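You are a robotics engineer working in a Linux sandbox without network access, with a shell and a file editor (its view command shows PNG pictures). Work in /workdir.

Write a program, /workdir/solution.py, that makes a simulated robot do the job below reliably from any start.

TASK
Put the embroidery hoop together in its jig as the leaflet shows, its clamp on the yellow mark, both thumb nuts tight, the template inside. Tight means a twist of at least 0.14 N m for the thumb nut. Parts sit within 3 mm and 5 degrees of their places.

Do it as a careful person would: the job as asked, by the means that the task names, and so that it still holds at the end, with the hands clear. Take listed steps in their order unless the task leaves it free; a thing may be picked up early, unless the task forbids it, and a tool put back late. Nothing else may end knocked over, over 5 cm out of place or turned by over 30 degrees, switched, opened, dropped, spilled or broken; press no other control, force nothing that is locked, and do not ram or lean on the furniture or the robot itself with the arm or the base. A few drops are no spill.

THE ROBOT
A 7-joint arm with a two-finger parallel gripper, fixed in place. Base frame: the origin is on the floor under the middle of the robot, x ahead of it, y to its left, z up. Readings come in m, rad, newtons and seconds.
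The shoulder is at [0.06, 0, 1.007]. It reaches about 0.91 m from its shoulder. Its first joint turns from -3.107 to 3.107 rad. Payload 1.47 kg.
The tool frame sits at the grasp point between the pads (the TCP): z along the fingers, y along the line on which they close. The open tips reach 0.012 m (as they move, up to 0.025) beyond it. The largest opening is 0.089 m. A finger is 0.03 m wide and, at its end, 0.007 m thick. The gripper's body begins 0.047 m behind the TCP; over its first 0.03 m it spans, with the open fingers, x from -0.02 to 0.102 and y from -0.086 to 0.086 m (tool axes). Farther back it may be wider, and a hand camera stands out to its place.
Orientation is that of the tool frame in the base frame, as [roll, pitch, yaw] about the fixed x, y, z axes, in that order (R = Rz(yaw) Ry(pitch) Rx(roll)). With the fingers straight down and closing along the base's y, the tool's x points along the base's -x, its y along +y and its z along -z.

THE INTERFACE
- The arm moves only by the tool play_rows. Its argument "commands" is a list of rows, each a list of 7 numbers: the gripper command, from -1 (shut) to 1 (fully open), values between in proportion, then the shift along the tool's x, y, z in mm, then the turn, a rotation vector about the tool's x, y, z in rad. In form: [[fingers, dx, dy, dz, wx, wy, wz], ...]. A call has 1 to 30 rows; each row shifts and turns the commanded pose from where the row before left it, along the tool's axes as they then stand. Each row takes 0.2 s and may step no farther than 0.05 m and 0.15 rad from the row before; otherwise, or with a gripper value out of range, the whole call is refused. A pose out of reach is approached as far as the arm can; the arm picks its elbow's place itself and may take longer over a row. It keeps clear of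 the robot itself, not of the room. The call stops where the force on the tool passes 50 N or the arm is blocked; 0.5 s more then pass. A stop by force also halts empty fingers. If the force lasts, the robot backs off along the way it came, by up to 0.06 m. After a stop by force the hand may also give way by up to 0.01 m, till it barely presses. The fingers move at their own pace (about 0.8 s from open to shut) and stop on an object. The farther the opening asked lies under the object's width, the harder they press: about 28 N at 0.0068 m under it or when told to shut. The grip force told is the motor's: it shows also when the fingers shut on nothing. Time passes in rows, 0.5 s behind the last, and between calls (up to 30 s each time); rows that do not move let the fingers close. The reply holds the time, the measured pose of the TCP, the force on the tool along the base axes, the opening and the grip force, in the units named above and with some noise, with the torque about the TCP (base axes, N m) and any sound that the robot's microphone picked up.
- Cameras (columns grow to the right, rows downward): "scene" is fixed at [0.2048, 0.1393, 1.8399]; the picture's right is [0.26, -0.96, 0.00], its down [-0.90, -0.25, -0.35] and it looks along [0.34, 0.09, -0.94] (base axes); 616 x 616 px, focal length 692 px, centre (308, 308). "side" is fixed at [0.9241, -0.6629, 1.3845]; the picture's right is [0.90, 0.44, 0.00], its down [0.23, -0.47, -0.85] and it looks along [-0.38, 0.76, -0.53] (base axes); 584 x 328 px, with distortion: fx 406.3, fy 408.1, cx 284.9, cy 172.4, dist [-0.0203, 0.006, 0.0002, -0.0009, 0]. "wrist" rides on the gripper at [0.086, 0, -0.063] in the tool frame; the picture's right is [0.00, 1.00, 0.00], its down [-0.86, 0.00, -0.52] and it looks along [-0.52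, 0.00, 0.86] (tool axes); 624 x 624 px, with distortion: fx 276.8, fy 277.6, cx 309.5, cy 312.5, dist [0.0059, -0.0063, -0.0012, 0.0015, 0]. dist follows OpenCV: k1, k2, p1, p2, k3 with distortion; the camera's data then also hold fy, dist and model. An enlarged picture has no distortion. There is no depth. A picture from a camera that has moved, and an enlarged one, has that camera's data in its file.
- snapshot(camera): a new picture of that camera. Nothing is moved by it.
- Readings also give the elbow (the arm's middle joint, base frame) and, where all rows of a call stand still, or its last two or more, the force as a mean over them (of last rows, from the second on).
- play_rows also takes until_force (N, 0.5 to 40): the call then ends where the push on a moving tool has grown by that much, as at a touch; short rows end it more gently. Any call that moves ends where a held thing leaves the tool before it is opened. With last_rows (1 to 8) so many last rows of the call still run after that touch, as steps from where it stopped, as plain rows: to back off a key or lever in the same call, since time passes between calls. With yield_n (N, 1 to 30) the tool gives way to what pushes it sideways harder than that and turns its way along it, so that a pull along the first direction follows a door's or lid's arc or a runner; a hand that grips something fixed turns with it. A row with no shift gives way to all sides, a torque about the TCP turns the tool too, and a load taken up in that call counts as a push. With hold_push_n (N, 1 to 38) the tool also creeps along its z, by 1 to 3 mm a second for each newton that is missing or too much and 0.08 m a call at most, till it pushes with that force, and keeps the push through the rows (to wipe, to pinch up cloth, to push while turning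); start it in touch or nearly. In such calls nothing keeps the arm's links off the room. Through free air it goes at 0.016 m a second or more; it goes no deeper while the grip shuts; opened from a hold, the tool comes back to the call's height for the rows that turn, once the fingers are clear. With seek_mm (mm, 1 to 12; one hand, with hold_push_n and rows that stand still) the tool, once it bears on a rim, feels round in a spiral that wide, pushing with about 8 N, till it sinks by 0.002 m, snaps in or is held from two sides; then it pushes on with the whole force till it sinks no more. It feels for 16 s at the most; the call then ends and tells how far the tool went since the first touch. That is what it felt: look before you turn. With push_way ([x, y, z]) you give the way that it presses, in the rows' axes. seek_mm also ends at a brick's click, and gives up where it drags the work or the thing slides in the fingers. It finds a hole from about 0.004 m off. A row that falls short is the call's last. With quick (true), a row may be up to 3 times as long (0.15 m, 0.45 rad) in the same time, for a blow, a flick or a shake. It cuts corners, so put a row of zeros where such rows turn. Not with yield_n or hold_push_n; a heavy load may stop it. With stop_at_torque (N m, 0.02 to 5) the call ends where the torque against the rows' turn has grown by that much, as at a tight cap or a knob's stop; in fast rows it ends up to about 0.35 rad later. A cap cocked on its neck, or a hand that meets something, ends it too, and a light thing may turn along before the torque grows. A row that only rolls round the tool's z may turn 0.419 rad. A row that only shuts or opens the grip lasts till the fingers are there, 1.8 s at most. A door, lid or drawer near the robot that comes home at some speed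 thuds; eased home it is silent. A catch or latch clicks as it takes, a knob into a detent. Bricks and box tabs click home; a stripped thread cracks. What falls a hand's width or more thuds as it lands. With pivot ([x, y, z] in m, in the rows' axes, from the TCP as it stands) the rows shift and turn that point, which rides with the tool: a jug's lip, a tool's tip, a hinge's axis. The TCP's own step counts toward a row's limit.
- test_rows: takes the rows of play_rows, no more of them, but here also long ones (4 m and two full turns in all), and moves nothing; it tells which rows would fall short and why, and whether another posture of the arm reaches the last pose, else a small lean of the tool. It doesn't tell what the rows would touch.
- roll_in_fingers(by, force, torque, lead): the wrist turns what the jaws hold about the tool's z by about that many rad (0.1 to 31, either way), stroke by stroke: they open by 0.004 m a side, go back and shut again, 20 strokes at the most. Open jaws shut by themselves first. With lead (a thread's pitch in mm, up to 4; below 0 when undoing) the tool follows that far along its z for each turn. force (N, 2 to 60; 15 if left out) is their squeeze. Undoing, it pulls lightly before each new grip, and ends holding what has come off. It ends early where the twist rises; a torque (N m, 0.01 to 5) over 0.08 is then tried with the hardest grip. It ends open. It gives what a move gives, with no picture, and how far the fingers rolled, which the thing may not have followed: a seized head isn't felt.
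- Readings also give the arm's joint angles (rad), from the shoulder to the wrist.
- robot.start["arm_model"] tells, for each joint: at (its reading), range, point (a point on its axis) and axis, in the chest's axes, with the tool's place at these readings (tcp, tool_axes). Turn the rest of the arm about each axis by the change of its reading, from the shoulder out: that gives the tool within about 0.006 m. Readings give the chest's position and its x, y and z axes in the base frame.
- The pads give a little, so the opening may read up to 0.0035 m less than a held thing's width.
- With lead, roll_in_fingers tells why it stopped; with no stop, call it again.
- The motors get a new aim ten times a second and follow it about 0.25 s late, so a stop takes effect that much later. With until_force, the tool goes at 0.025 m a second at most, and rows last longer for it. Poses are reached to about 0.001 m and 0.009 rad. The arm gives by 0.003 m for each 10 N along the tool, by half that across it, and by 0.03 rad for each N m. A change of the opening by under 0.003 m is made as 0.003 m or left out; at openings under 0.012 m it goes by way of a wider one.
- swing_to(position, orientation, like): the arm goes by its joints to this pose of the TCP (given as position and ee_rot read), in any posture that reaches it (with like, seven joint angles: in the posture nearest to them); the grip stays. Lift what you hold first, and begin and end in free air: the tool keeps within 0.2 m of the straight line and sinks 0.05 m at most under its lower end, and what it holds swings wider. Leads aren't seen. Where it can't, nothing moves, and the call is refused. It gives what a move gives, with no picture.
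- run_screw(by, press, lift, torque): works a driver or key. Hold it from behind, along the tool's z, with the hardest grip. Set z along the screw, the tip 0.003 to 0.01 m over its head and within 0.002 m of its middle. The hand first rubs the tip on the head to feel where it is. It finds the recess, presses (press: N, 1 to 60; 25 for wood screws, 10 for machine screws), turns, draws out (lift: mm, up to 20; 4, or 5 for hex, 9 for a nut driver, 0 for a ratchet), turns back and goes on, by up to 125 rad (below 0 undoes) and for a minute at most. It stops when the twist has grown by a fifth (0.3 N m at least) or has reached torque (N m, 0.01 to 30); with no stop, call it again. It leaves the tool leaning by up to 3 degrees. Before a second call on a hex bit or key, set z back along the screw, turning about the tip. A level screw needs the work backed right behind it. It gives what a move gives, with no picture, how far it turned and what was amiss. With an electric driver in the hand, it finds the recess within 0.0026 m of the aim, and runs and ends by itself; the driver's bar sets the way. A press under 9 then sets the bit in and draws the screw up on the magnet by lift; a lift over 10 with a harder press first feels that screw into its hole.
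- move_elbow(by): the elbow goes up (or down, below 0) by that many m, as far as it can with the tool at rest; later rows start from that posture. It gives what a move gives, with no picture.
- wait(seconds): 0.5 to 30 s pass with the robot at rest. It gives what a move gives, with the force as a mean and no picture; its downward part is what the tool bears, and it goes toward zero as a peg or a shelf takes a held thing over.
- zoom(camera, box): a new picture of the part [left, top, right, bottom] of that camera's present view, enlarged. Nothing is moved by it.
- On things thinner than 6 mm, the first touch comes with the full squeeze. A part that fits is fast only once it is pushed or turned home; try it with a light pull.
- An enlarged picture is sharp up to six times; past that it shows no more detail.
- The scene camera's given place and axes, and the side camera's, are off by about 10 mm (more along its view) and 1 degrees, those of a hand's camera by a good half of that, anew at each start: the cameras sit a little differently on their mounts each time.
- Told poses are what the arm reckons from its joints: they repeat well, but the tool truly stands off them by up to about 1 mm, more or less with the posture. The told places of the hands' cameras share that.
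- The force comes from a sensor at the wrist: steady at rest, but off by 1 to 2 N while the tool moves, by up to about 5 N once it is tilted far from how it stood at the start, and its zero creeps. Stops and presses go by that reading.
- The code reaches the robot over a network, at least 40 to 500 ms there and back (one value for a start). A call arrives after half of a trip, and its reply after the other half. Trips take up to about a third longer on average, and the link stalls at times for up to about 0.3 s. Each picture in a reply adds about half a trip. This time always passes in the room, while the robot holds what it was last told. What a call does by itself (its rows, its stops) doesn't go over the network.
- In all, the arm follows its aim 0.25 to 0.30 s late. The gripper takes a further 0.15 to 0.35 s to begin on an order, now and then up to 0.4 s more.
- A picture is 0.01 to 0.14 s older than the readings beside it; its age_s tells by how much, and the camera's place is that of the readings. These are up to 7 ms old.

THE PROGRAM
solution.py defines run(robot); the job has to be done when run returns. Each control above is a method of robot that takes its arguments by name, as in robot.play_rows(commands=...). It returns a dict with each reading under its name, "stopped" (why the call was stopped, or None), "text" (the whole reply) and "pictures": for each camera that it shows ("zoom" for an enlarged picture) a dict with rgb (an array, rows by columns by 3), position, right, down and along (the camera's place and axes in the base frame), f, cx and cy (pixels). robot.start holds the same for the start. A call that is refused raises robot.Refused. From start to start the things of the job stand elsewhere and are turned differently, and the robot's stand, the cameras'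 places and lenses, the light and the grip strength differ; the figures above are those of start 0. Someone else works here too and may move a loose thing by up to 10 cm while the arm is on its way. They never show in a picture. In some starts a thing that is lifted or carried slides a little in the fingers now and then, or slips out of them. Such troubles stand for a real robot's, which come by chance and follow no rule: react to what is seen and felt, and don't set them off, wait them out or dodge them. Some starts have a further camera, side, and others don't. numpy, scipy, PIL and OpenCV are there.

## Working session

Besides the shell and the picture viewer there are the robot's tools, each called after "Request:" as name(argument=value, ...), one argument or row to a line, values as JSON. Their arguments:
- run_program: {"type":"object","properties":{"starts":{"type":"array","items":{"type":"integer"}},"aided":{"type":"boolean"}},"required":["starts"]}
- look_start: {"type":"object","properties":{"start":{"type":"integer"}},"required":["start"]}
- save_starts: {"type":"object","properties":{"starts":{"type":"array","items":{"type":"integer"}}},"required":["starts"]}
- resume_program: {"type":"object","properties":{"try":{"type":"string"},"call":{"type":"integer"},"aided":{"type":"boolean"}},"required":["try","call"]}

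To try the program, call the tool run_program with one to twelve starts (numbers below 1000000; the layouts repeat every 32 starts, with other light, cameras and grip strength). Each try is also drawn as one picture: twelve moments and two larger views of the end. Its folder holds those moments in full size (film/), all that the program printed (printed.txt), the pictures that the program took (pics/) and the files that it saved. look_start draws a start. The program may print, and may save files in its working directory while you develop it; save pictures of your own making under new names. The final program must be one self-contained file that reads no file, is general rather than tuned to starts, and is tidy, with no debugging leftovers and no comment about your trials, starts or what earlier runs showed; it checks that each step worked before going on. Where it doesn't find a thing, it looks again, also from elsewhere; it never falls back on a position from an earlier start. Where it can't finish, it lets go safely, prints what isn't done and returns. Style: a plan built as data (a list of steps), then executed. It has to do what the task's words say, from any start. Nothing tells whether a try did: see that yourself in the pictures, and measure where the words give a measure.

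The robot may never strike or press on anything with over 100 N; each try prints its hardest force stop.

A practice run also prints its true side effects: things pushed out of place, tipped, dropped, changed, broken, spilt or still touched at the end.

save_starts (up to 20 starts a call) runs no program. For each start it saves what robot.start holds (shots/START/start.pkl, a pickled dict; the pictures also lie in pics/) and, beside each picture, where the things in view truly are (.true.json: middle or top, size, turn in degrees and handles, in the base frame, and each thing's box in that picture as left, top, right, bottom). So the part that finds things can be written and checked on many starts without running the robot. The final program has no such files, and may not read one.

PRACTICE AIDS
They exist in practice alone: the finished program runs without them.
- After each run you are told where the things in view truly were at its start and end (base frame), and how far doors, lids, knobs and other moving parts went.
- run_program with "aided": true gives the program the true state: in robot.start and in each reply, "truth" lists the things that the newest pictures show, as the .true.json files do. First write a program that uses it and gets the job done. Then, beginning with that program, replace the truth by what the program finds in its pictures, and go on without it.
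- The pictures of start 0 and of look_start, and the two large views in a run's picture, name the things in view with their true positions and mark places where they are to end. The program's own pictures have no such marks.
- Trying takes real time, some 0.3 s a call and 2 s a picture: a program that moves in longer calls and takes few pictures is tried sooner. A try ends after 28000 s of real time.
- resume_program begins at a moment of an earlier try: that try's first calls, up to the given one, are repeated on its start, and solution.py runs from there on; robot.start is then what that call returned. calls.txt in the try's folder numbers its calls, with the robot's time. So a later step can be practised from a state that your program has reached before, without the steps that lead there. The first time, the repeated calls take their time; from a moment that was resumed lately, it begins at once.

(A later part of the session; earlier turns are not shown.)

```bash
cd /workdir; sed -n 1,250p src/f_job.py
```

```text
# ---------------------------------------------------------------- the workplace

JIG_HEIGHT = 0.762
CARRY_HEIGHT = 0.05
LOOK_BACK = 0.06
MOST_ROLL = 2.6
SURE_MATCH = 0.8
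FAIR_MATCH = 0.55
FLAT = (0.01, 0.1 * MM, 0.001, 0.2)
LEANING = (0.01, 0.005, 0.2, 0.2)


class Thing:
    def __init__(self, part, T):
        self.part, self.pose = part, T
        self.home, self.failed, self.looks = None, [], 0

    @property
    def body(self):
        return self.part.solids, self.pose

    @property
    def middle(self):
        return apply(self.pose, self.part.middle)

    @property
    def corners(self):
        return apply(self.pose, self.part.corners)

    def misgiving(self, T):
        """A cost for a pose of the hand like one that has failed."""
        return 4 * sum(distance < 0.012 and angle < 0.4 for distance, angle in (apart(F, T) for F in self.failed))

    def coincides(self, other):
        return (norm(self.middle - other.middle) < 0.015 and self.part is other.part
                or np.median(gaps(apply(self.pose, self.part.points), [other.body])) < 0.001)


class Workplace:
    """What is known of the jig and the parts, and the ways to look at them and to move among them.
    A part is loose, held, placed, or astray while it is unsure where it lies.
    The board's frame is that of the jig where it first stood."""

    def __init__(self, robot):
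        self.arm = Arm(robot)
        self.kinematics = self.arm.kinematics
        self.board = self.jig = None
        self.loose, self.placed, self.mistaken = [], {}, []
        self.held = self.grip = self.astray = None

    def things(self, without=None):
        return [t for t in self.loose + list(self.placed.values()) if t is not without]

    def bodies(self, without=None):
        return [(JIG.solids, self.jig)] + [t.body for t in self.things(without)]

    def obstacles(self, without=None):
        return self.bodies(without) + [(BOARD + ARM_REST, self.board)]

    def lose_track(self, thing):
        self.loose = [t for t in self.loose if t is not thing]
        self.astray = thing

    # ------------------------------------------------------------ getting about

    def moving_points(self):
        points = hand_points(self.arm.opening)
        return points if self.held is None else np.r_[points, apply(self.grip, self.held.part.corners)]

    def room(self, poses, points):
        """The least distance from the tall things round the board."""
        swept = np.concatenate([apply(T, points) for T in poses])
        return gaps(swept, [(LEAFLET + BESIDE_BOARD, self.board)]).min()

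    def lack_of_height(self, T):
        return max(0.0, self.board[2, 3] + CARRY_HEIGHT - apply(T, self.moving_points())[:, 2].min())

    def raised(self, T):
        return self.kinematics.within_reach(shift(z=self.lack_of_height(T)) @ T)

    def in_front(self, T):
        x, y, z = apply(inv(self.board), T[:3, 3])
        drawn = apply(self.board, (np.clip(x, -0.2, 0.3), min(y, -0.05), z))
        return self.kinematics.within_reach(pose(drawn, T[:3, :3]))

    def rise(self, way):
        """Comes up to the height for carrying, at first slowly along the given way."""
        arm = self.arm
        if self.lack_of_height(arm.aim) > 3 * MM:
            arm.move(self.kinematics.within_reach(shift(*way) @ arm.aim), step=0.007)
            arm.move(self.raised(arm.aim), step=0.018)

    def travel(self, goal):
        """Goes up, across and down to the goal, by way of the board's front where the straight way is narrow."""
        start, end = self.raised(self.arm.aim), self.raised(goal)
        ways = [[start, *first, *second, end]
                for first in ([], [self.in_front(start)]) for second in ([], [self.in_front(end)])]
        points = self.moving_points()

        def clearance(way):
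            poses = [between(A, B, share, self.kinematics.turn(A, B))
                     for A, B in zip(way, way[1:]) for share in np.linspace(0, 1, 12)]
            return min(self.room(poses, points), 0.03)

        for T in max(ways, key=clearance) + [goal]:
            if max(apart(self.arm.aim, T)) > 1e-4:
                self.arm.move(T, 0.0 if T is start else self.arm.turn_to(T), 0.045 if self.held is None else 0.03)

    def outward(self, point):
        """The heading, in the board's frame, from the shoulder to a point of that frame."""
        return self.kinematics.bearing(self.board @ shift(*point)) - heading(self.board)

    def stand_over(self, point, direction, distance, lean=0.0):
        """Points the hand at a place of the board's frame, from so far along the tool."""
        self.travel(self.kinematics.within_reach(self.board @ downward(point, direction, lean) @ shift(z=-distance)))

    def look_at(self, point, direction, distance, lean=0.0):
        self.stand_over(point, direction, distance, lean)
        self.arm.rest()
        return self.arm.snapshot()

    def pictures_of(self, points):
        self.arm.rest()
        return [self.arm.snapshot(), self.arm.zoom(points)]

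    def lookout(self, bearing):
        x, y, _ = self.kinematics.shoulder + apply(spin(bearing), (0.42, 0, 0))
        return downward((x, y, JIG_HEIGHT + 0.33), bearing)

    # ------------------------------------------------------------ finding the jig

    def find_jig(self):
        """Brings the hand high over the jig. Returns the jig's rough pose."""
        arm, start = self.arm, self.arm.robot.start["pictures"]
        views = [View(p, camera_pose(p)) for name, p in start.items() if name != "wrist"]
        views.append(arm.wrist_view(start["wrist"]))
        for bearing in (0.0, 0.7, -0.7, None):
            jig, quality = likeliest([spot_jig(view, JIG_HEIGHT) for view in views], 0)
            if quality > 0.5:
                arm.swing(self.lookout(self.kinematics.bearing(jig)))
                return level(jig)
            if bearing is not None:
                arm.swing(self.lookout(bearing))
                scene = arm.robot.snapshot(camera="scene")["pictures"]["scene"]
                views = [View(scene, camera_pose(scene)), arm.snapshot()]
        raise Trouble("the jig isn't in sight")

    def calibrate(self):
        """Measures the jig's pose and the wrist camera's true mount from views all round the jig."""
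        views, sightings = [], []
        for direction, distance, lean in ((0, 0.17, 0), (0.3, 0.11, 0.35), (1.57, 0.12, 0), (1.57, 0.15, 0.3),
                                          (2.85, 0.11, 0.35), (3.14, 0.17, 0)):
            view = self.look_at((0, -0.02, 0), direction, distance, lean)
            jig, quality = spot_jig(view, self.board[2, 3])
            if quality > 0.45:
                views.append(view)
                sightings.append(jig)
        if len(views) < 4:
            raise Trouble("the jig doesn't show clearly")
        jig, mount = first_mount(views, sightings, self.arm.mount)
        for view in views:
            view.camera = view.tool @ mount
        jig, mount = refine_mount(views, jig, mount)
        note("jig", jig[:3, 3].round(4), np.degrees(heading(jig)).round(2), "mount", (mount[:3, 3] / MM).round(1), [round(match([v], JIG, level(jig)), 2) for v in views])  # DEV
        if match(views, JIG, level(jig)) < FAIR_MATCH:
            raise Trouble("the views of the jig don't agree")
        self.board = self.jig = level(jig)
        self.arm.mount, self.arm.gains = mount, white_balance(views, self.jig)

    def track_jig(self, views, others):
        """Measures the jig again, for it stands loose on the board; what is in it moves along."""
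        T, quality = locate(views, JIG, [self.jig], region((0.02, 0.02, 0), (0, 0, 0.1)), FLAT, others)
        if quality < FAIR_MATCH:
            T, quality = likeliest([(T, quality), spot_jig(views[0], self.jig[2, 3])], 0.1)
        moved = slide_between(self.jig, T)
        corners = apply(self.jig, INNER.corners)
        note("jig again", round(quality, 2), show(inv(self.board) @ T), draw("jig", views, [(JIG.solids, T)], others))  # DEV
        if quality > FAIR_MATCH and np.linalg.norm(apply(moved, corners) - corners, axis=1).max() > 1.2 * MM:
            self.jig = moved @ self.jig
            for thing in self.placed.values():
                thing.pose = moved @ thing.pose

    # ------------------------------------------------------------ finding the parts

    def sightings(self, view, part, floor):
        """Where a view shows something like the part on a level, apart from known things of its colour."""
        known = {"pale": [(JIG_PINS, self.jig), (LEAFLET, self.board)], "brass": [(MARK, self.jig)]}.get(part.colour, [])
        known += [t.body for t in self.things() if t.part.colour == part.colour or t.part is OUTER and part is NUT]
        return [(score, Thing(part, T)) for score, T in spot(view, part, self.board, floor, known)]

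    def survey(self, wanted, turn, lift):
        """Finds the loose parts from above the middle and both ends of the board."""
        self.arm.open_to(FULL_OPENING)
        self.loose, missing, found = [], list(wanted), []
        for point, lean in (((0.27, -0.05, 0), 0.3), ((0, -0.15, 0), 0.1), ((-0.25, -0.06, 0), 0.2)):
            view = self.look_at(point, self.outward(point) + turn, 0.27, lean)
            for part in dict.fromkeys(wanted):
                found += self.sightings(view, part, lift + (REST_Z if part is ARM else BOARD_Z))
        found = [(score - 0.25 * sum(map(thing.coincides, self.mistaken)), thing) for score, thing in found]
        for score, thing in sorted(found, key=lambda f: -f[0]):
            points = apply(thing.pose, thing.part.points)
            taken = any(norm(t.middle - thing.middle) < 0.02 or np.median(gaps(points, [t.body])) < 0.006
                        for t in self.loose)
            if thing.part in missing and score > 0.3 and not taken:
                missing.remove(thing.part)
                self.loose.append(thing)
                note("survey", thing.part.name, round(score, 2), show(inv(self.board) @ thing.pose))  # DEV

    def credited(self, thing, T, quality):
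        """A fit, with a lower match if the part would float, sink into something, or be another known one."""
        gap = gaps(apply(T, thing.part.points), self.obstacles(thing)).min()
        if any(map(Thing(thing.part, T).coincides, self.things(thing))):
            quality = 0.0
        return T, quality * np.interp(gap / MM, (-5, -2, 4, 10), (0.75, 1, 1, 0.8))

    def measure(self, thing, views, span=0.012):
        """Measures a lying part: as it lay, flat in one of its postures, or leaning; an arm also turned over,
        for its plate looks the same from below. Returns the match."""
        part, others = thing.part, self.bodies(thing)

        def found(starts, turn, slope=0.0, keep=1):
            spans = region((span, span, 0.05 * slope), (slope, slope, turn))
            return self.credited(thing, *locate(views, part, starts, spans, LEANING if slope else FLAT, others, keep=keep))

        def laid(T, floor, turn=0.0, tip=0.0):
            height = self.board[2, 3] + floor
            middle = views[0].meets(apply(T, part.middle), height + part.middle[2])
            return part.resting(spin(heading(T) + turn) @ pose(turn=(tip, 0, 0)), middle, height)

        turn = 0.15 if part.period or abs(thing.pose[2, 2]) < 0.6 else 0.0
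        fits = [found([thing.pose], turn)]
        if fits[0][1] < SURE_MATCH or part is NUT:
            floors = (BOARD_Z, REST_Z if part is ARM else 0.0, TABLE_Z)
            for floor in floors[:1 + 2 * (fits[0][1] < SURE_MATCH)]:
                fits.append(found([laid(thing.pose, floor, *posture) for posture in part.postures], 0.2,
                                  keep=min(3, len(part.postures))))
        best = likeliest(fits, 0.02)
        fits = [best, self.credited(thing, *fit(views, part, best[0], LEANING, 2 * MM, others))]
        if likeliest(fits)[1] < SURE_MATCH:
            starts = [best[0], thing.pose] + [laid(thing.pose, 0.005, *posture) for posture in part.postures]
            fits.append(found(starts, 0.2, min(0.4, 0.02 / part.radius), keep=3))
        T, quality = likeliest(fits, 0.06)
        if part is ARM:
            fits = [(T, quality), self.credited(thing, *fit(views, part, T @ TURNED_OVER, LEANING, 2 * MM, others))]
            T, quality = likeliest(fits, 0.08)
        note("measure", part.name, round(quality, 2), show(inv(self.board) @ part.unspun(T, thing.pose)), [round(float(f[1]), 2) for f in fits], versus(self, part, T), draw("measure", views, [(part.solids, T)], others))  # DEV
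        if quality > FAIR_MATCH:
            thing.pose = part.unspun(T, thing.pose)
```

```bash
cd /workdir; sed -n 251,490p src/f_job.py
```

```text
        return quality

    def inspect(self, thing):
        """Measures a loose part from where the hand is."""
        if self.measure(thing, self.pictures_of(thing.corners)) <= FAIR_MATCH:
            self.lose_track(thing)
            raise Trouble(f"the {thing.part.name} isn't where it was seen")

    def views_round(self, point, turns):
        x, y, _ = apply(inv(self.board), point)
        middle = np.array([x, min(y, 0.04), 0.0])
        directions = self.outward(middle) + np.array(turns) * np.copysign(1, -self.kinematics.roll(self.arm.aim))
        return [self.look_at(middle + apply(spin(a), (0.03, 0, 0)), a, 0.13, -0.1) for a in directions]

    def recognise(self, thing, views):
        """Seeks a part, however it lies, under its last pose and wherever the views show its colour.
        Returns the best find and its match."""
        part, guesses = thing.part, []
        seen = [f for view in views for floor in (BOARD_Z, 0.0, EAR_TOP * MM) for f in self.sightings(view, part, floor)]
        for _, guess in sorted(seen, key=lambda f: 1.5 * norm(f[1].middle - thing.middle) - f[0]):
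            if len(guesses) < 7 and all(norm(guess.middle - other.middle) > 0.012 for other in guesses):
                guesses.append(guess)
        turns = (0, np.pi) if part is ARM else (0,)
        starts = [g.part.resting(g.pose @ spin(a), g.middle, g.pose[2, 3]) for g in guesses for a in turns]
        starts += [part.resting(level(thing.pose), thing.middle, self.board[2, 3] + floor) for floor in (-0.008, 0.015)]
        reach, slope = min(0.025, 0.006 + part.radius / 2), min(0.35, 0.018 / part.radius)
        spans = region((reach, reach, 0.015), (slope, slope, 0.3 * bool(part.period and part is not OUTER)))
        finds = sorted((search(views, part, T, spans, self.bodies(), tries=2500) for T in starts), key=lambda f: -f[1])
        tried = []
        for T, _ in finds:
            guess = Thing(part, part.unspun(T, thing.pose))
            if len(tried) < 4 and all(max(apart(T, t.pose)) > 0.1 or apart(T, t.pose)[0] > 0.005 for t, _ in tried):
                quality = self.measure(guess, [self.arm.zoom(guess.corners, 0.012)] + views, 0.005)
                in_view = max(view.shows(apply(guess.pose, part.points)).mean() for view in views)
                tried.append((guess, quality * min(1.0, in_view / 0.8)))
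                if tried[-1][1] > SURE_MATCH - 0.05:
                    break
        return likeliest(tried, 0)

    def look_for(self, thing):
        """Finds a part again that fell, was moved or was left askew. Tells whether it did."""
        self.arm.open_to(FULL_OPENING)
        for _ in range(2):
            thing.looks += 1
            turns = ((1.3, -1.3), (0.3, -1.9), (1.9, -0.5))[(thing.looks - 1) % 3]
            guess, quality = self.recognise(thing, self.views_round(thing.middle, turns))
            if quality > FAIR_MATCH:
                thing.pose = guess.pose
                return True
        return False

    # ------------------------------------------------------------ taking and leaving

    def strain(self, T, opening, near):
        """How awkward a pose of the hand is: for the wrist, and by how near it comes to other things."""
        roll = abs(self.kinematics.roll(T))
        if roll > MOST_ROLL or tilt(T) < 1.9:
            return np.inf
        points = hand_points(opening)
        gap = gaps(apply(T, points), near).min()
        if gap < 0.3 * MM:
            return np.inf
        fingers = finger_points(opening)
        above = gaps(apply(T, np.concatenate([fingers - back * UP for back in (0.005, 0.013, 0.026)])), near).min()
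        room = self.room([T, T @ shift(z=-LOOK_BACK)], points)
        joints = None if above < 0.3 * MM or room < 3 * MM else self.kinematics.solve(T)
        leeway = 0.0 if joints is None else self.kinematics.leeway(joints)
        if leeway < 0.1:
            return np.inf
        return (0.1 * roll ** 2 + 3 * max(0.0, roll - 2.2, 0.65 - leeway) + 3 * max(0.0, 0.5 - joints[WRIST_BEND])
                + 0.6 * max(0.0, 3 - min(gap, above) / MM) + 0.1 * max(0.0, 25 - room / MM))

    def choose(self, thing, seats, grasps):
        """The best grasp of a part, with the part's pose (of those that look alike) and the seat that go with it.
        The seat is None if the part has to be laid down elsewhere first, the grasp if there is no room for any."""
        part, near = thing.part, self.obstacles(thing)
        alike = [thing.pose @ spin(a) for a in np.arange(0, 6.2, part.period or 7)]
        best = (np.inf, (None, thing.pose, None))
        for grasp in sorted(grasps, key=lambda g: g.cost):
            if grasp.cost > best[0]:
                break
            taking, T = min(((self.strain(T @ grasp.pose, grasp.opening, near), T) for T in alike), key=lambda f: f[0])
            taking += grasp.cost + thing.misgiving(T @ grasp.pose)
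            if taking < best[0]:
                options = [(self.strain(S @ grasp.pose, grasp.width + 0.008, near), S) for S in seats if grasp.direct]
                putting, seat = min(options + [(20, None)], key=lambda f: f[0])
                if taking + putting < best[0]:
                    best = (taking + putting, (grasp, T, seat))
        if best[1][0]: note("choose", part.name, round(best[0], 2), show(best[1][0].pose), "rolls", round(self.kinematics.roll(best[1][1] @ best[1][0].pose), 2), best[1][2] is not None and round(self.kinematics.roll(best[1][2] @ best[1][0].pose), 2))  # DEV
        return best[1]

    def drag_clear(self, thing):
        """Draws a nut or an arm out of a corner, with the shut fingers pressed on its top."""
        arm, part, near = self.arm, thing.part, self.obstacles()
        points = apply(thing.pose, part.points)
        top = np.r_[thing.middle[:2], points[np.linalg.norm((points - thing.middle)[:, :2], axis=1) < 0.018, 2].max()]
        _, half, _ = part.corners.max(0)
        feet = apply(thing.pose, part.middle + np.outer((-1, 0, 1), (np.ptp(part.corners[:, 0]) / 2 - half, 0, 0)))
        feet[:, 2] = points[:, 2].min()
        angles = np.arange(24) * np.pi / 12
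        ways = np.c_[np.cos(angles), np.sin(angles), np.zeros(24)]

        def crowding(way, margin):
            rings = [foot + way + (half + margin) * ways + z * UP for foot in feet for z in (0.005, 0.013)]
            return np.mean(gaps(np.concatenate(rings), near) < MM)

        def hindrance(way):
            return (sum(12 * crowding(share * way, -3 * MM) for share in (0.2, 0.4, 0.6, 0.8, 1.0))
                    + sum(6 * crowding(way, margin) for margin in (0.006, 0.014)))

        def cost(option):
            way, T = option
            strain = max(self.strain(shift(*share * way - MM * UP) @ T, 0.0, near) for share in (0, 0.3, 1))
            return hindrance(way) + strain + thing.misgiving(T) + 300 * norm(apply(T, (0, 0, tip_reach(0))) - top)

        options = [(way, downward(top, a) @ shift(x, y, -tip_reach(0))) for way in sorted(0.028 * ways, key=hindrance)[:4]
                   for a in angles[::2] for x, y in ((0, 0), (0.012, 0), (-0.012, 0), (0, 0.006), (0, -0.006))]
        way, T = min(options, key=cost)
        note("drag", cost((way, T)), (way @ self.board[:3, :3] / MM).round(0), show(inv(self.board) @ T))  # DEV
        if cost((way, T)) < np.inf:
            thing.failed.append(T)
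            self.travel(self.raised(T))
            self.inspect(thing)
            arm.shut()
            if not arm.feel(shift(z=0.007) @ T, 5) and arm.feel(shift(z=-0.004) @ T, 4, step=1.2 * MM):
                note("drag from", show(inv(T) @ arm.pose), arm.reply["contact_force"])  # DEV
                arm.move(shift(z=-1.5 * MM) @ arm.aim)
                note("drag pressed", show(inv(T) @ arm.pose), arm.reply["contact_force"])  # DEV
                arm.feel(shift(*way) @ arm.aim, 12, step=0.003)
                note("drag to", show(inv(T) @ arm.pose), arm.reply["contact_force"])  # DEV
            self.rise(0.012 * UP)

    def reach_for(self, thing, seats):
        """Brings the open fingers round a loose part. Returns the grasp and the seat that suits it."""
        arm = self.arm

        def still_there(tolerance):
            expected = thing.pose @ grasp.pose
            self.inspect(thing)
            tips = [apply(T, finger_points(grasp.width)) for T in (expected, thing.pose @ grasp.pose)]
            return np.linalg.norm(tips[0] - tips[1], axis=1).max() < tolerance

        for _ in range(4):
            grasp, thing.pose, seat = self.choose(thing, seats, thing.part.grasps)
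            if grasp is None:
                break
            self.travel(self.kinematics.within_reach(thing.pose @ grasp.pose @ shift(z=-LOOK_BACK)))
            arm.open_to(grasp.opening)
            if not still_there(0.01) or self.strain(thing.pose @ grasp.pose, grasp.opening, self.obstacles(thing)) > 99:
                continue
            goal = thing.pose @ grasp.pose
            arm.move(self.kinematics.within_reach(goal @ shift(z=-0.035)), step=0.015)
            met = arm.feel(goal, 5, step=0.003)
            if not met and still_there(3.5 * MM):
                arm.settle(thing.pose @ grasp.pose, (0, 0, tip_reach(grasp.width)), 0.6 * MM)
                return grasp, seat
            note("reach failed", met, show(inv(goal) @ arm.pose))  # DEV
            thing.failed += [goal] * met
            self.rise(-0.025 * arm.aim[:3, 2])
        self.lose_track(thing)
        if thing.part in (NUT, ARM):
            self.drag_clear(thing)
        raise Trouble(f"the fingers don't get round the {thing.part.name}")

    def pick(self, thing, seats):
        """Takes a loose part and lifts it. Returns the seat that suits the grasp."""
        arm, part = self.arm, thing.part
        grasp, seat = self.reach_for(thing, seats)
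        thing.home = thing.pose if thing.home is None else thing.home
        self.grip = inv(arm.pose) @ thing.pose
        self.lose_track(thing)
        arm.shut()
        note("shut", part.name, arm.opening, arm.reply["grasp_force"], arm.reply["contact_force"], show(inv(grasp.pose) @ inv(self.grip)))  # DEV
        if not arm.grips(grasp.width):
            thing.failed.append(arm.pose)
            raise Trouble(f"the fingers missed the {part.name}")
        self.held, arm.held_width = thing, arm.opening
        self.rise(0.012 * UP)
        self.measure_grip(self.pictures_of(apply(arm.pose @ self.grip, part.corners)))
        return seat

    def measure_grip(self, views):
        """Measures how the held part sits in the fingers; it may have slid or turned."""
        part, tool = self.held.part, views[0].tool
        before = tool @ self.grip
        pivot = apply(inv(self.grip), (0, 0, tip_reach(self.arm.opening) - 0.005))
        sigma = (1 * MM, 2 * MM, 0.03, 0.03)
        fits = [fit(views, part, before, sigma, 1.5 * MM, pivot=pivot)]
        for shifts, turns in (((0.005, 0.001, 0.008), (0.03, 0.08, 0.03)), ((0.008, 0.002, 0.012), (0.2, 0.35, 0.15))):
            if likeliest(fits)[1] < 0.9:
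                fits.append(locate(views, part, [before], region(shifts, turns, tool), sigma, pivot=pivot, tries=2500))
        T, quality = likeliest(fits)
        note("grip", part.name, [round(float(f[1]), 2) for f in fits], "change", show(inv(before) @ part.unspun(T, before)), "w", self.arm.opening, draw("grip", views, [(part.solids, T)]))  # DEV
        if quality < 0.4:
            raise Trouble(f"the {part.name} doesn't show as it should in the fingers")
        self.grip = inv(tool) @ T

    def let_go(self):
        """Opens the fingers a little and draws them out of the way."""
        arm = self.arm
        if self.held is not None:
            self.held.pose, self.held = arm.pose @ self.grip, None
        arm.open_to(arm.opening + 0.009)
        self.rise(-0.02 * arm.aim[:3, 2])

    def free_place(self, thing, most_lean):
        """The hand's pose that lays the held part on its rest, or on a free patch of the board,
        as nearly upright as the hand may lean."""
        part, near = thing.part, self.obstacles()
        up = self.grip[:3, 2] if abs(self.grip[1, 2]) < 0.7 else -UP
        lean = np.pi / 2 - np.arctan2(-up[2], up[0])
        up = apply(pose(turn=(0, lean - np.clip(lean, -0.3, min(most_lean, 0.7) if part is NUT else most_lean), 0)), up) @ self.grip[:3, :3]
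        tipped = pose(turn=unit(np.cross(up, UP)) * np.arccos(np.clip(up[2], -1, 1)))
        places = [self.board @ part.resting(spin(turn) @ tipped, (x, y), BOARD_Z)
                  for x in np.arange(-0.28, 0.15, 0.04) for y in (-0.15, -0.185, -0.215)
                  for turn in np.arange(0, 6.2, np.pi / 6)]

        def cost(T):
            points = apply(T @ shift(z=3 * MM), part.points)
            free = gaps(points, self.bodies() + [(ARM_REST, self.board)]).min()
            if free < 0.01 or apply(inv(self.board), points)[:, 1].min() < -0.265:
                return np.inf
            above = shift(z=0.01) @ T @ inv(self.grip)
            distance, angle = apart(self.arm.aim, above)
            return (self.strain(above, self.arm.opening + 0.008, near) + 100 * max(0.0, 0.035 - free)
                    + 2 * distance + 0.1 * angle)

        on_rest = part is ARM and abs((inv(self.board) @ thing.home)[2, 3] - REST_Z) < 0.6 * MM
        place = thing.home if on_rest and cost(shift(z=0.012) @ thing.home) < np.inf else min(places, key=cost)
        note("place", round(cost(place), 2), round(lean, 2), show(inv(self.board) @ place), self.kinematics.solve(place @ inv(self.grip)))  # DEV
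        return place @ inv(self.grip)

    def put_aside(self, most_lean=1.2):
        """Lays the held part down so that it can be taken afresh."""
        arm, place = self.arm, self.free_place(self.held, most_lean)
        under_fingers = apply(inv(self.board) @ place, finger_points(arm.opening))[:, 2].min() - BOARD_Z
        self.travel(self.raised(place))
        if not arm.feel(self.kinematics.within_reach(shift(z=0.012) @ place), 4):
            arm.feel(shift(z=max(-0.005, 1.5 * MM - under_fingers)) @ place, 4, step=1.5 * MM)
        self.let_go()
```

```bash
cd /workdir; cat src/g_plan.py
```

```text
# ---------------------------------------------------------------- the job

MOST_TRIES = 36
MOST_SLIDES = 4
FIRM_TWIST = 0.19
LEAST_TWIST = 0.16


class Step:
    """One part to put in. seat: its place in the jig's frame; on: the part that it fits into (None: the jig);
    play: how far it can lie aside there. Heights above the seat: where it first meets that (entry), below which
    that guides it (caught) and where it is let go (free). All in mm. screwed: whether it is then turned tight."""

    def __init__(self, words, part, seat, on, play, entry, caught, free=0.0, screwed=False):
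        self.words, self.part, self.seat, self.on, self.screwed = words, part, seat, on, screwed
        self.play, self.entry, self.caught, self.free = play * MM, entry * MM, caught * MM, free * MM
        self.turns = [spin(a) for a in np.arange(0, 6.2, part.period or np.pi / 6)]

    def error(self, seat, T):
        """A pose of the part as seen from a seat, without a turn that makes no difference."""
        error = inv(seat) @ T
        period = self.part.period
        return error @ spin(-(round(heading(error) / period) * period if period else heading(error)))


class Assembly(Workplace):
    """Carries out steps, checks them, and finds a part again that went astray."""

    def __init__(self, robot):
        super().__init__(robot)
        self.surveys = self.blockings = self.slides = 0

    def base(self, step):
        return next((t for t in self.placed.values() if t.part is step.on), None)

    def seat(self, step):
        """The step's seat, by where the thing that it fits into was last seen."""
        base = self.base(step)
        if base is None:
            return self.jig @ step.seat
        return (pose(base.pose[:3, 3], self.jig[:3, :3]) if base.part is OUTER else base.pose) @ step.seat

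    def is_at_seat(self, step, T, height):
        """Whether a pose is that of the step's seat, or at most so much higher."""
        error = step.error(self.seat(step), T)
        x, y, z = error[:3, 3]
        askew = 6 if step.part is not OUTER else 30 if step in self.placed else 3
        return (np.hypot(x, y) < step.play + 1.2 * MM and -2 * MM < z < height
                and tilt(error) < max(0.02, 1.3 * MM / step.part.radius) and abs(heading(error)) < np.radians(askew))

    def track_base(self, step, views, part_body):
        """Measures where the thing lies that the step's part fits into, if it shows; what sits on it moves along."""
        base = self.base(step)
        if base is None:
            self.track_jig(views, [t.body for t in self.things() if t.part is not step.part] + [part_body])
            return
        T, quality = locate(views, base.part, [base.pose], region((0.004, 0.004, 0), (0, 0, 0.02)),
                            (2 * MM, 0.05 * MM, 0.0005, 0.01), self.bodies(base) + [part_body])
        note("base", round(quality, 2), show(inv(self.jig) @ T), draw("base", views, [(base.part.solids, T), part_body], self.bodies(base)))  # DEV
        if quality < 0.25:
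            return
        moved = slide_between(base.pose, T)
        for other, thing in self.placed.items():
            if thing is base or other.on is base.part is INNER:
                thing.pose = moved @ thing.pose

    def put_in(self, step, turn):
        """Carries the held part over its seat and lowers it until it is caught there."""
        arm, part = self.arm, step.part
        for dx, dy in ((0, 0), (0, 0), (0.8, 0), (-0.8, 0), (0, 0.8), (0, -0.8)):
            self.travel(self.raised(self.seat(step) @ turn @ inv(self.grip)))
            views = self.pictures_of(np.r_[apply(arm.pose @ self.grip, part.corners),
                                           apply(self.seat(step), part.corners)])
            self.measure_grip(views)
            self.track_base(step, views, (part.solids, arm.pose @ self.grip))
            seat = self.seat(step) @ turn
            goal = seat @ shift(dx * MM, dy * MM) @ inv(self.grip)
            if not self.suits(step, goal):
                raise Trouble(f"the {part.name} sits askew in the fingers")
            self.travel(self.raised(goal))
            above = shift(z=step.entry + 0.003) @ goal
            if not arm.feel(above, 6):
                arm.settle(above, self.grip[:3, 3])
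                note("above", show(inv(seat) @ arm.pose @ self.grip))  # DEV
                for force in (4, 8):
                    met = arm.feel(shift(z=step.free or -1.5 * MM) @ goal, force, step=1.2 * MM)
                    height = (inv(seat) @ arm.pose @ self.grip)[2, 3]
                    note("lowered", show(inv(seat) @ arm.pose @ self.grip), met, arm.reply["contact_force"], arm.reply["moment"])  # DEV
                    if not met or height < step.free + 1.2 * MM or step.screwed and height < step.caught:
                        break
                if height < step.caught:
                    return
            self.rise(0.012 * UP)
        raise Trouble(f"the {part.name} doesn't go in")

    def suits(self, step, goal):
        """Whether the hand can take that pose at the seat, as the part now sits in the fingers."""
        fingers = apply(shift(z=step.free) @ goal, finger_points(self.arm.opening))
        return (self.kinematics.solve(goal, 0.5) is not None and gaps(fingers, self.obstacles()).min() > -1.5 * MM
                and self.room([goal], hand_points(self.arm.opening)) > 3 * MM
                and not (step.screwed and np.pi - tilt(goal) > 0.07))

    def over_stud(self, step):
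        """The hand's pose round a nut on its stud, closing along the jig."""
        tips = apply(self.jig @ step.seat, (0, 0, 6.5 * MM))
        return downward(tips, heading(self.jig) + np.pi / 2) @ shift(z=-tip_reach(0.022))

    def screw_down(self, step, nut):
        """Turns a nut down its stud until the twist is met twice. The fingers are centred on the stud's
        proper place before each run and at the end, which also brings the hoop back to the jig's middle."""
        arm, goal = self.arm, self.over_stud(step)
        if self.held is None:
            self.travel(self.raised(goal))
            arm.open_to(0.036)
            if arm.feel(goal, 6):
                raise Trouble("the fingers don't get round the thumb nut")
        else:
            nut.pose, self.held = arm.pose @ self.grip, None
            arm.screw(3.0, FIRM_TWIST)
        turned, stops = 0.0, 0
        for _ in range(12):
            arm.move(goal, arm.turn_to(goal), step=0.006)
            arm.settle(goal, (0, 0, tip_reach(0.022)))
            if stops == 2:
                arm.shut()
                return
            if turned > 70:
                break
            rolled, tight = arm.screw(2.0 if stops else 13.0, FIRM_TWIST if turned < 45 else LEAST_TWIST)
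            turned, stops = turned + rolled, stops + 1 if tight else 0
        raise Trouble("the thumb nut doesn't get tight")

    def sits(self, step, thing, directions):
        """Looks whether a part is in its seat, in doubt from further sides (None: from where the hand is)."""
        part = step.part
        for direction in directions:
            if direction is not None:
                self.stand_over(apply(inv(self.board) @ self.seat(step), part.middle * [1, 1, 0]), direction, 0.07)
            views = self.pictures_of(apply(self.seat(step), part.corners))
            self.track_base(step, views, (part.solids, self.seat(step)))
            seat, others = self.seat(step), self.bodies(thing)
            flat = locate(views, part, [seat], region((0.003, 0.003, 0), (0, 0, 0.1 * bool(part.period))), FLAT, others)
            T, quality = likeliest([flat, fit(views, part, flat[0], LEANING, 2 * MM, others)], 0.08)
            note("check", part.name, round(quality, 2), show(inv(seat) @ T), "middle off", ((apply(inv(self.jig @ step.seat) @ T, part.middle) - part.middle) / MM)[:2].round(1), draw("check", views, [(part.solids, T)], others))  # DEV
            if quality > FAIR_MATCH and self.is_at_seat(step, T, 1.6 * MM):
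                thing.pose = slide_between(seat, T) @ seat
                return True
        return False

    def fetch(self, step, wanted):
        """The loose part for a step that lies nearest its seat; the board is surveyed if none is known."""
        if not any(t.part is step.part for t in self.loose):
            self.survey(wanted, (0.0, 0.9, -0.9)[self.surveys % 3], 0.02 * (self.surveys % 2 and self.surveys > 1))
            self.surveys += 1
        things = [t for t in self.loose if t.part is step.part]
        if not things:
            raise Trouble(f"no {step.part.name} is in sight")
        return min(things, key=lambda t: norm(t.middle - apply(self.seat(step), step.part.middle)))

    def do(self, step, wanted):
        """Puts a part in its seat and checks it, or lays it down for a better grasp."""
        thing = self.fetch(step, wanted)
        if self.is_at_seat(step, thing.pose, step.caught if step.screwed else 1.6 * MM):
            self.lose_track(thing)
        else:
            free = shift(z=step.free) @ self.seat(step)
            seat = self.pick(thing, [free @ turn for turn in step.turns])
            if seat is None:
                self.put_aside()
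                return
            self.put_in(step, inv(free) @ seat)
        if step.screwed:
            self.screw_down(step, thing)
        self.let_go()
        if not self.sits(step, thing, (0.4, 2.7) if step.part is OUTER else (None, 0.4, 2.7)):
            raise Trouble(f"the {step.part.name} isn't in its seat")
        self.placed[step], self.astray = thing, None

    def free_hand(self):
        """Rises, and lays down what the hand still holds or notes where a part left it.
        An arm that was blocked, or whose wrist has turned over, takes up its usual posture again."""
        arm = self.arm
        if self.held is not None:
            arm.held_width = None
            arm.shut()
        if self.held is not None and arm.opening > MM:
            arm.held_width = arm.opening
            self.rise(0.012 * UP)
        elif self.held is not None or self.lack_of_height(arm.aim) > 3 * MM:
            self.let_go()
        tangled = self.blockings > 1 or arm.reply["joint angles"][WRIST_BEND] < 0
        if tangled:
            self.blockings = 0
            with contextlib.suppress(Blocked):
                arm.move(self.kinematics.within_reach(shift(z=0.12) @ self.raised(arm.aim)))
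            arm.swing(self.lookout(self.kinematics.bearing(self.board)))
        if self.held is not None:
            self.put_aside(0.2 if tangled else 1.2)

    def recover(self):
        """Frees the hand, finds a part that is astray and makes sure of those in the jig."""
        self.free_hand()
        thing = self.astray
        if thing is not None:
            found = self.look_for(thing)
            self.astray = None
            if found:
                self.loose.append(thing)
            else:
                self.loose = []
                self.mistaken.append(thing)
            if not found or norm(thing.middle - self.jig[:3, 3]) < 0.15:
                self.audit()

    def audit(self):
        """Checks the jig and the parts in it; one that is out of its seat counts as not done."""
        self.arm.open_to(FULL_OPENING)
        view = self.look_at(apply(inv(self.board) @ self.jig, (0, -0.02, 0)), np.pi / 2, 0.13)
        self.track_jig([view], [t.body for t in self.things()])
        for step, thing in reversed(list(self.placed.items())):
            self.stand_over(apply(inv(self.board), self.jig[:3, 3]), np.pi / 2, 0.09)
            if not self.sits(step, thing, (None, 0.4, 2.7)):
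                self.astray = self.placed.pop(step)
                raise Trouble(f"the {step.part.name} is out of its seat")

    def true_up(self):
        """Turns the outer ring back if its clamp has left the mark, or slides the finished hoop
        by its inner ring if that brings its parts nearer their places. Tells whether it did."""
        rings = {thing.part: thing for thing in self.placed.values()}
        here = np.array([thing.middle for thing in self.placed.values()])
        there = np.array([apply(self.jig @ step.seat, step.part.middle) for step in self.placed])
        levers = (here - here.mean(0)) * [1, 1, 0]
        angle = np.cross(levers, there - here)[:, 2].sum() / (levers ** 2).sum()
        slide = shift(*there.mean(0)[:2]) @ spin(angle) @ shift(*-here.mean(0)[:2])
        before, after = (np.linalg.norm((points - there)[:, :2], axis=1).max() for points in (here, apply(slide, here)))
        note("true up", round(before / MM, 1), round(after / MM, 1), show(inv(self.jig) @ slide @ self.jig), show(inv(self.jig) @ rings[OUTER].pose))  # DEV
        if self.slides == MOST_SLIDES:
            return False
        if abs(heading(inv(self.jig) @ rings[OUTER].pose)) > np.radians(3):
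            self.slide_ring(rings[OUTER], CLAMP_GRASPS, slide_between(rings[OUTER].pose, self.jig), [rings[OUTER]])
        elif before > max(2 * MM, after + 0.6 * MM):
            self.slide_ring(rings[INNER], INNER.grasps, slide, self.placed.values())
        else:
            return False
        return True

    def slide_ring(self, ring, grasps, slide, moving):
        """Takes a ring where it lies in the jig and slides it, and with it the given things."""
        arm = self.arm
        self.slides += 1
        grasp, T, _ = self.choose(ring, [ring.pose], grasps)
        if grasp is None:
            return
        self.travel(self.raised(T @ grasp.pose))
        arm.open_to(grasp.opening)
        if not arm.feel(T @ grasp.pose, 5):
            arm.settle(T @ grasp.pose, (0, 0, tip_reach(grasp.width)))
            arm.shut()
            seen, quality = fit(self.pictures_of(ring.corners), ring.part, T, FLAT, 3 * MM, self.bodies(ring))
            note("slide", ring.part.name, arm.opening, arm.reply["contact_force"], round(quality, 2), show(inv(T) @ seen))  # DEV
            start = slide_between(T, seen) @ T if quality > FAIR_MATCH else T
            hand, rows = inv(start) @ arm.pose, 1 + int(abs(heading(slide)) / 0.04)
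            if not arm.play([between(start, slide @ T, (k + 1) / rows) @ hand for k in range(rows)]):
                arm.settle(slide @ T @ hand, inv(hand)[:3, 3], 0.25 * MM)
                for thing in moving:
                    thing.pose = slide @ thing.pose
        self.let_go()

    def is_done(self, step):
        """Whether the step's part was last seen within 3 mm and 5 degrees of its place in the jig."""
        if step not in self.placed:
            return False
        error, middle = step.error(self.jig @ step.seat, self.placed[step].pose), step.part.middle
        return norm(apply(error, middle) - middle) < 3 * MM and abs(heading(error)) < np.radians(5)

    def carry_out(self, steps):
        """Finds the jig, does the steps in their order and checks the whole; tries again after a trouble."""
        calibrated = False
        for _ in range(MOST_TRIES):
            try:
                if not calibrated:
                    self.board = self.jig = self.find_jig()
                    self.calibrate()
                    calibrated = True
                self.recover()
                waiting = [step for step in steps if step not in self.placed]
                if waiting:
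                    note("==", waiting[0].words, self.arm.reply["time"])  # DEV
                    self.do(waiting[0], [step.part for step in waiting])
                else:
                    self.audit()
                    if not self.true_up():
                        return
            except (Trouble, ValueError) as trouble:
                print(f"Trouble: {trouble}")
                note(traceback.format_exc() if isinstance(trouble, ValueError) else "", end="")  # DEV
                self.blockings += isinstance(trouble, Blocked)

    def withdraw(self):
        """Leaves the hand empty and well above the work."""
        for move in (self.free_hand, lambda: self.travel(self.lookout(self.kinematics.bearing(self.jig)))):
            try:
                move()
            except Trouble as trouble:
                print(f"Trouble: {trouble}")


def plan():
    """The leaflet's steps."""
    on_ear = [spin(turn) @ shift(STUD_X * MM, 0, EAR_TOP * MM) for turn in (0, np.pi)]
    on_arm = [seat @ shift(z=ARM_THICKNESS * MM) for seat in on_ear]
    return [
        Step("the outer ring in the jig, its clamp on the yellow mark", OUTER, shift(), None, 3.5, entry=10, caught=5),
        Step("the inner ring in the outer ring", INNER, shift(), OUTER, 0.8, entry=11, caught=9, free=6.5),
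        Step("the right arm on its ear", ARM, on_ear[0], INNER, 0.7, entry=12, caught=3),
        Step("the left arm on its ear", ARM, on_ear[1], INNER, 0.7, entry=12, caught=3),
        Step("the right thumb nut, tight", NUT, on_arm[0], INNER, 0.3, entry=9.5, caught=7.3, screwed=True),
        Step("the left thumb nut, tight", NUT, on_arm[1], INNER, 0.3, entry=9.5, caught=7.3, screwed=True),
        Step("the template inside the hoop", TEMPLATE, shift(), INNER, 1.0, entry=17.5, caught=4),
    ]


def run(robot):
    job, steps = Assembly(robot), plan()
    job.carry_out(steps)
    if job.jig is not None:
        job.withdraw()
    for step in steps:
        if not job.is_done(step):
            print(f"Not done: {step.words}")
```

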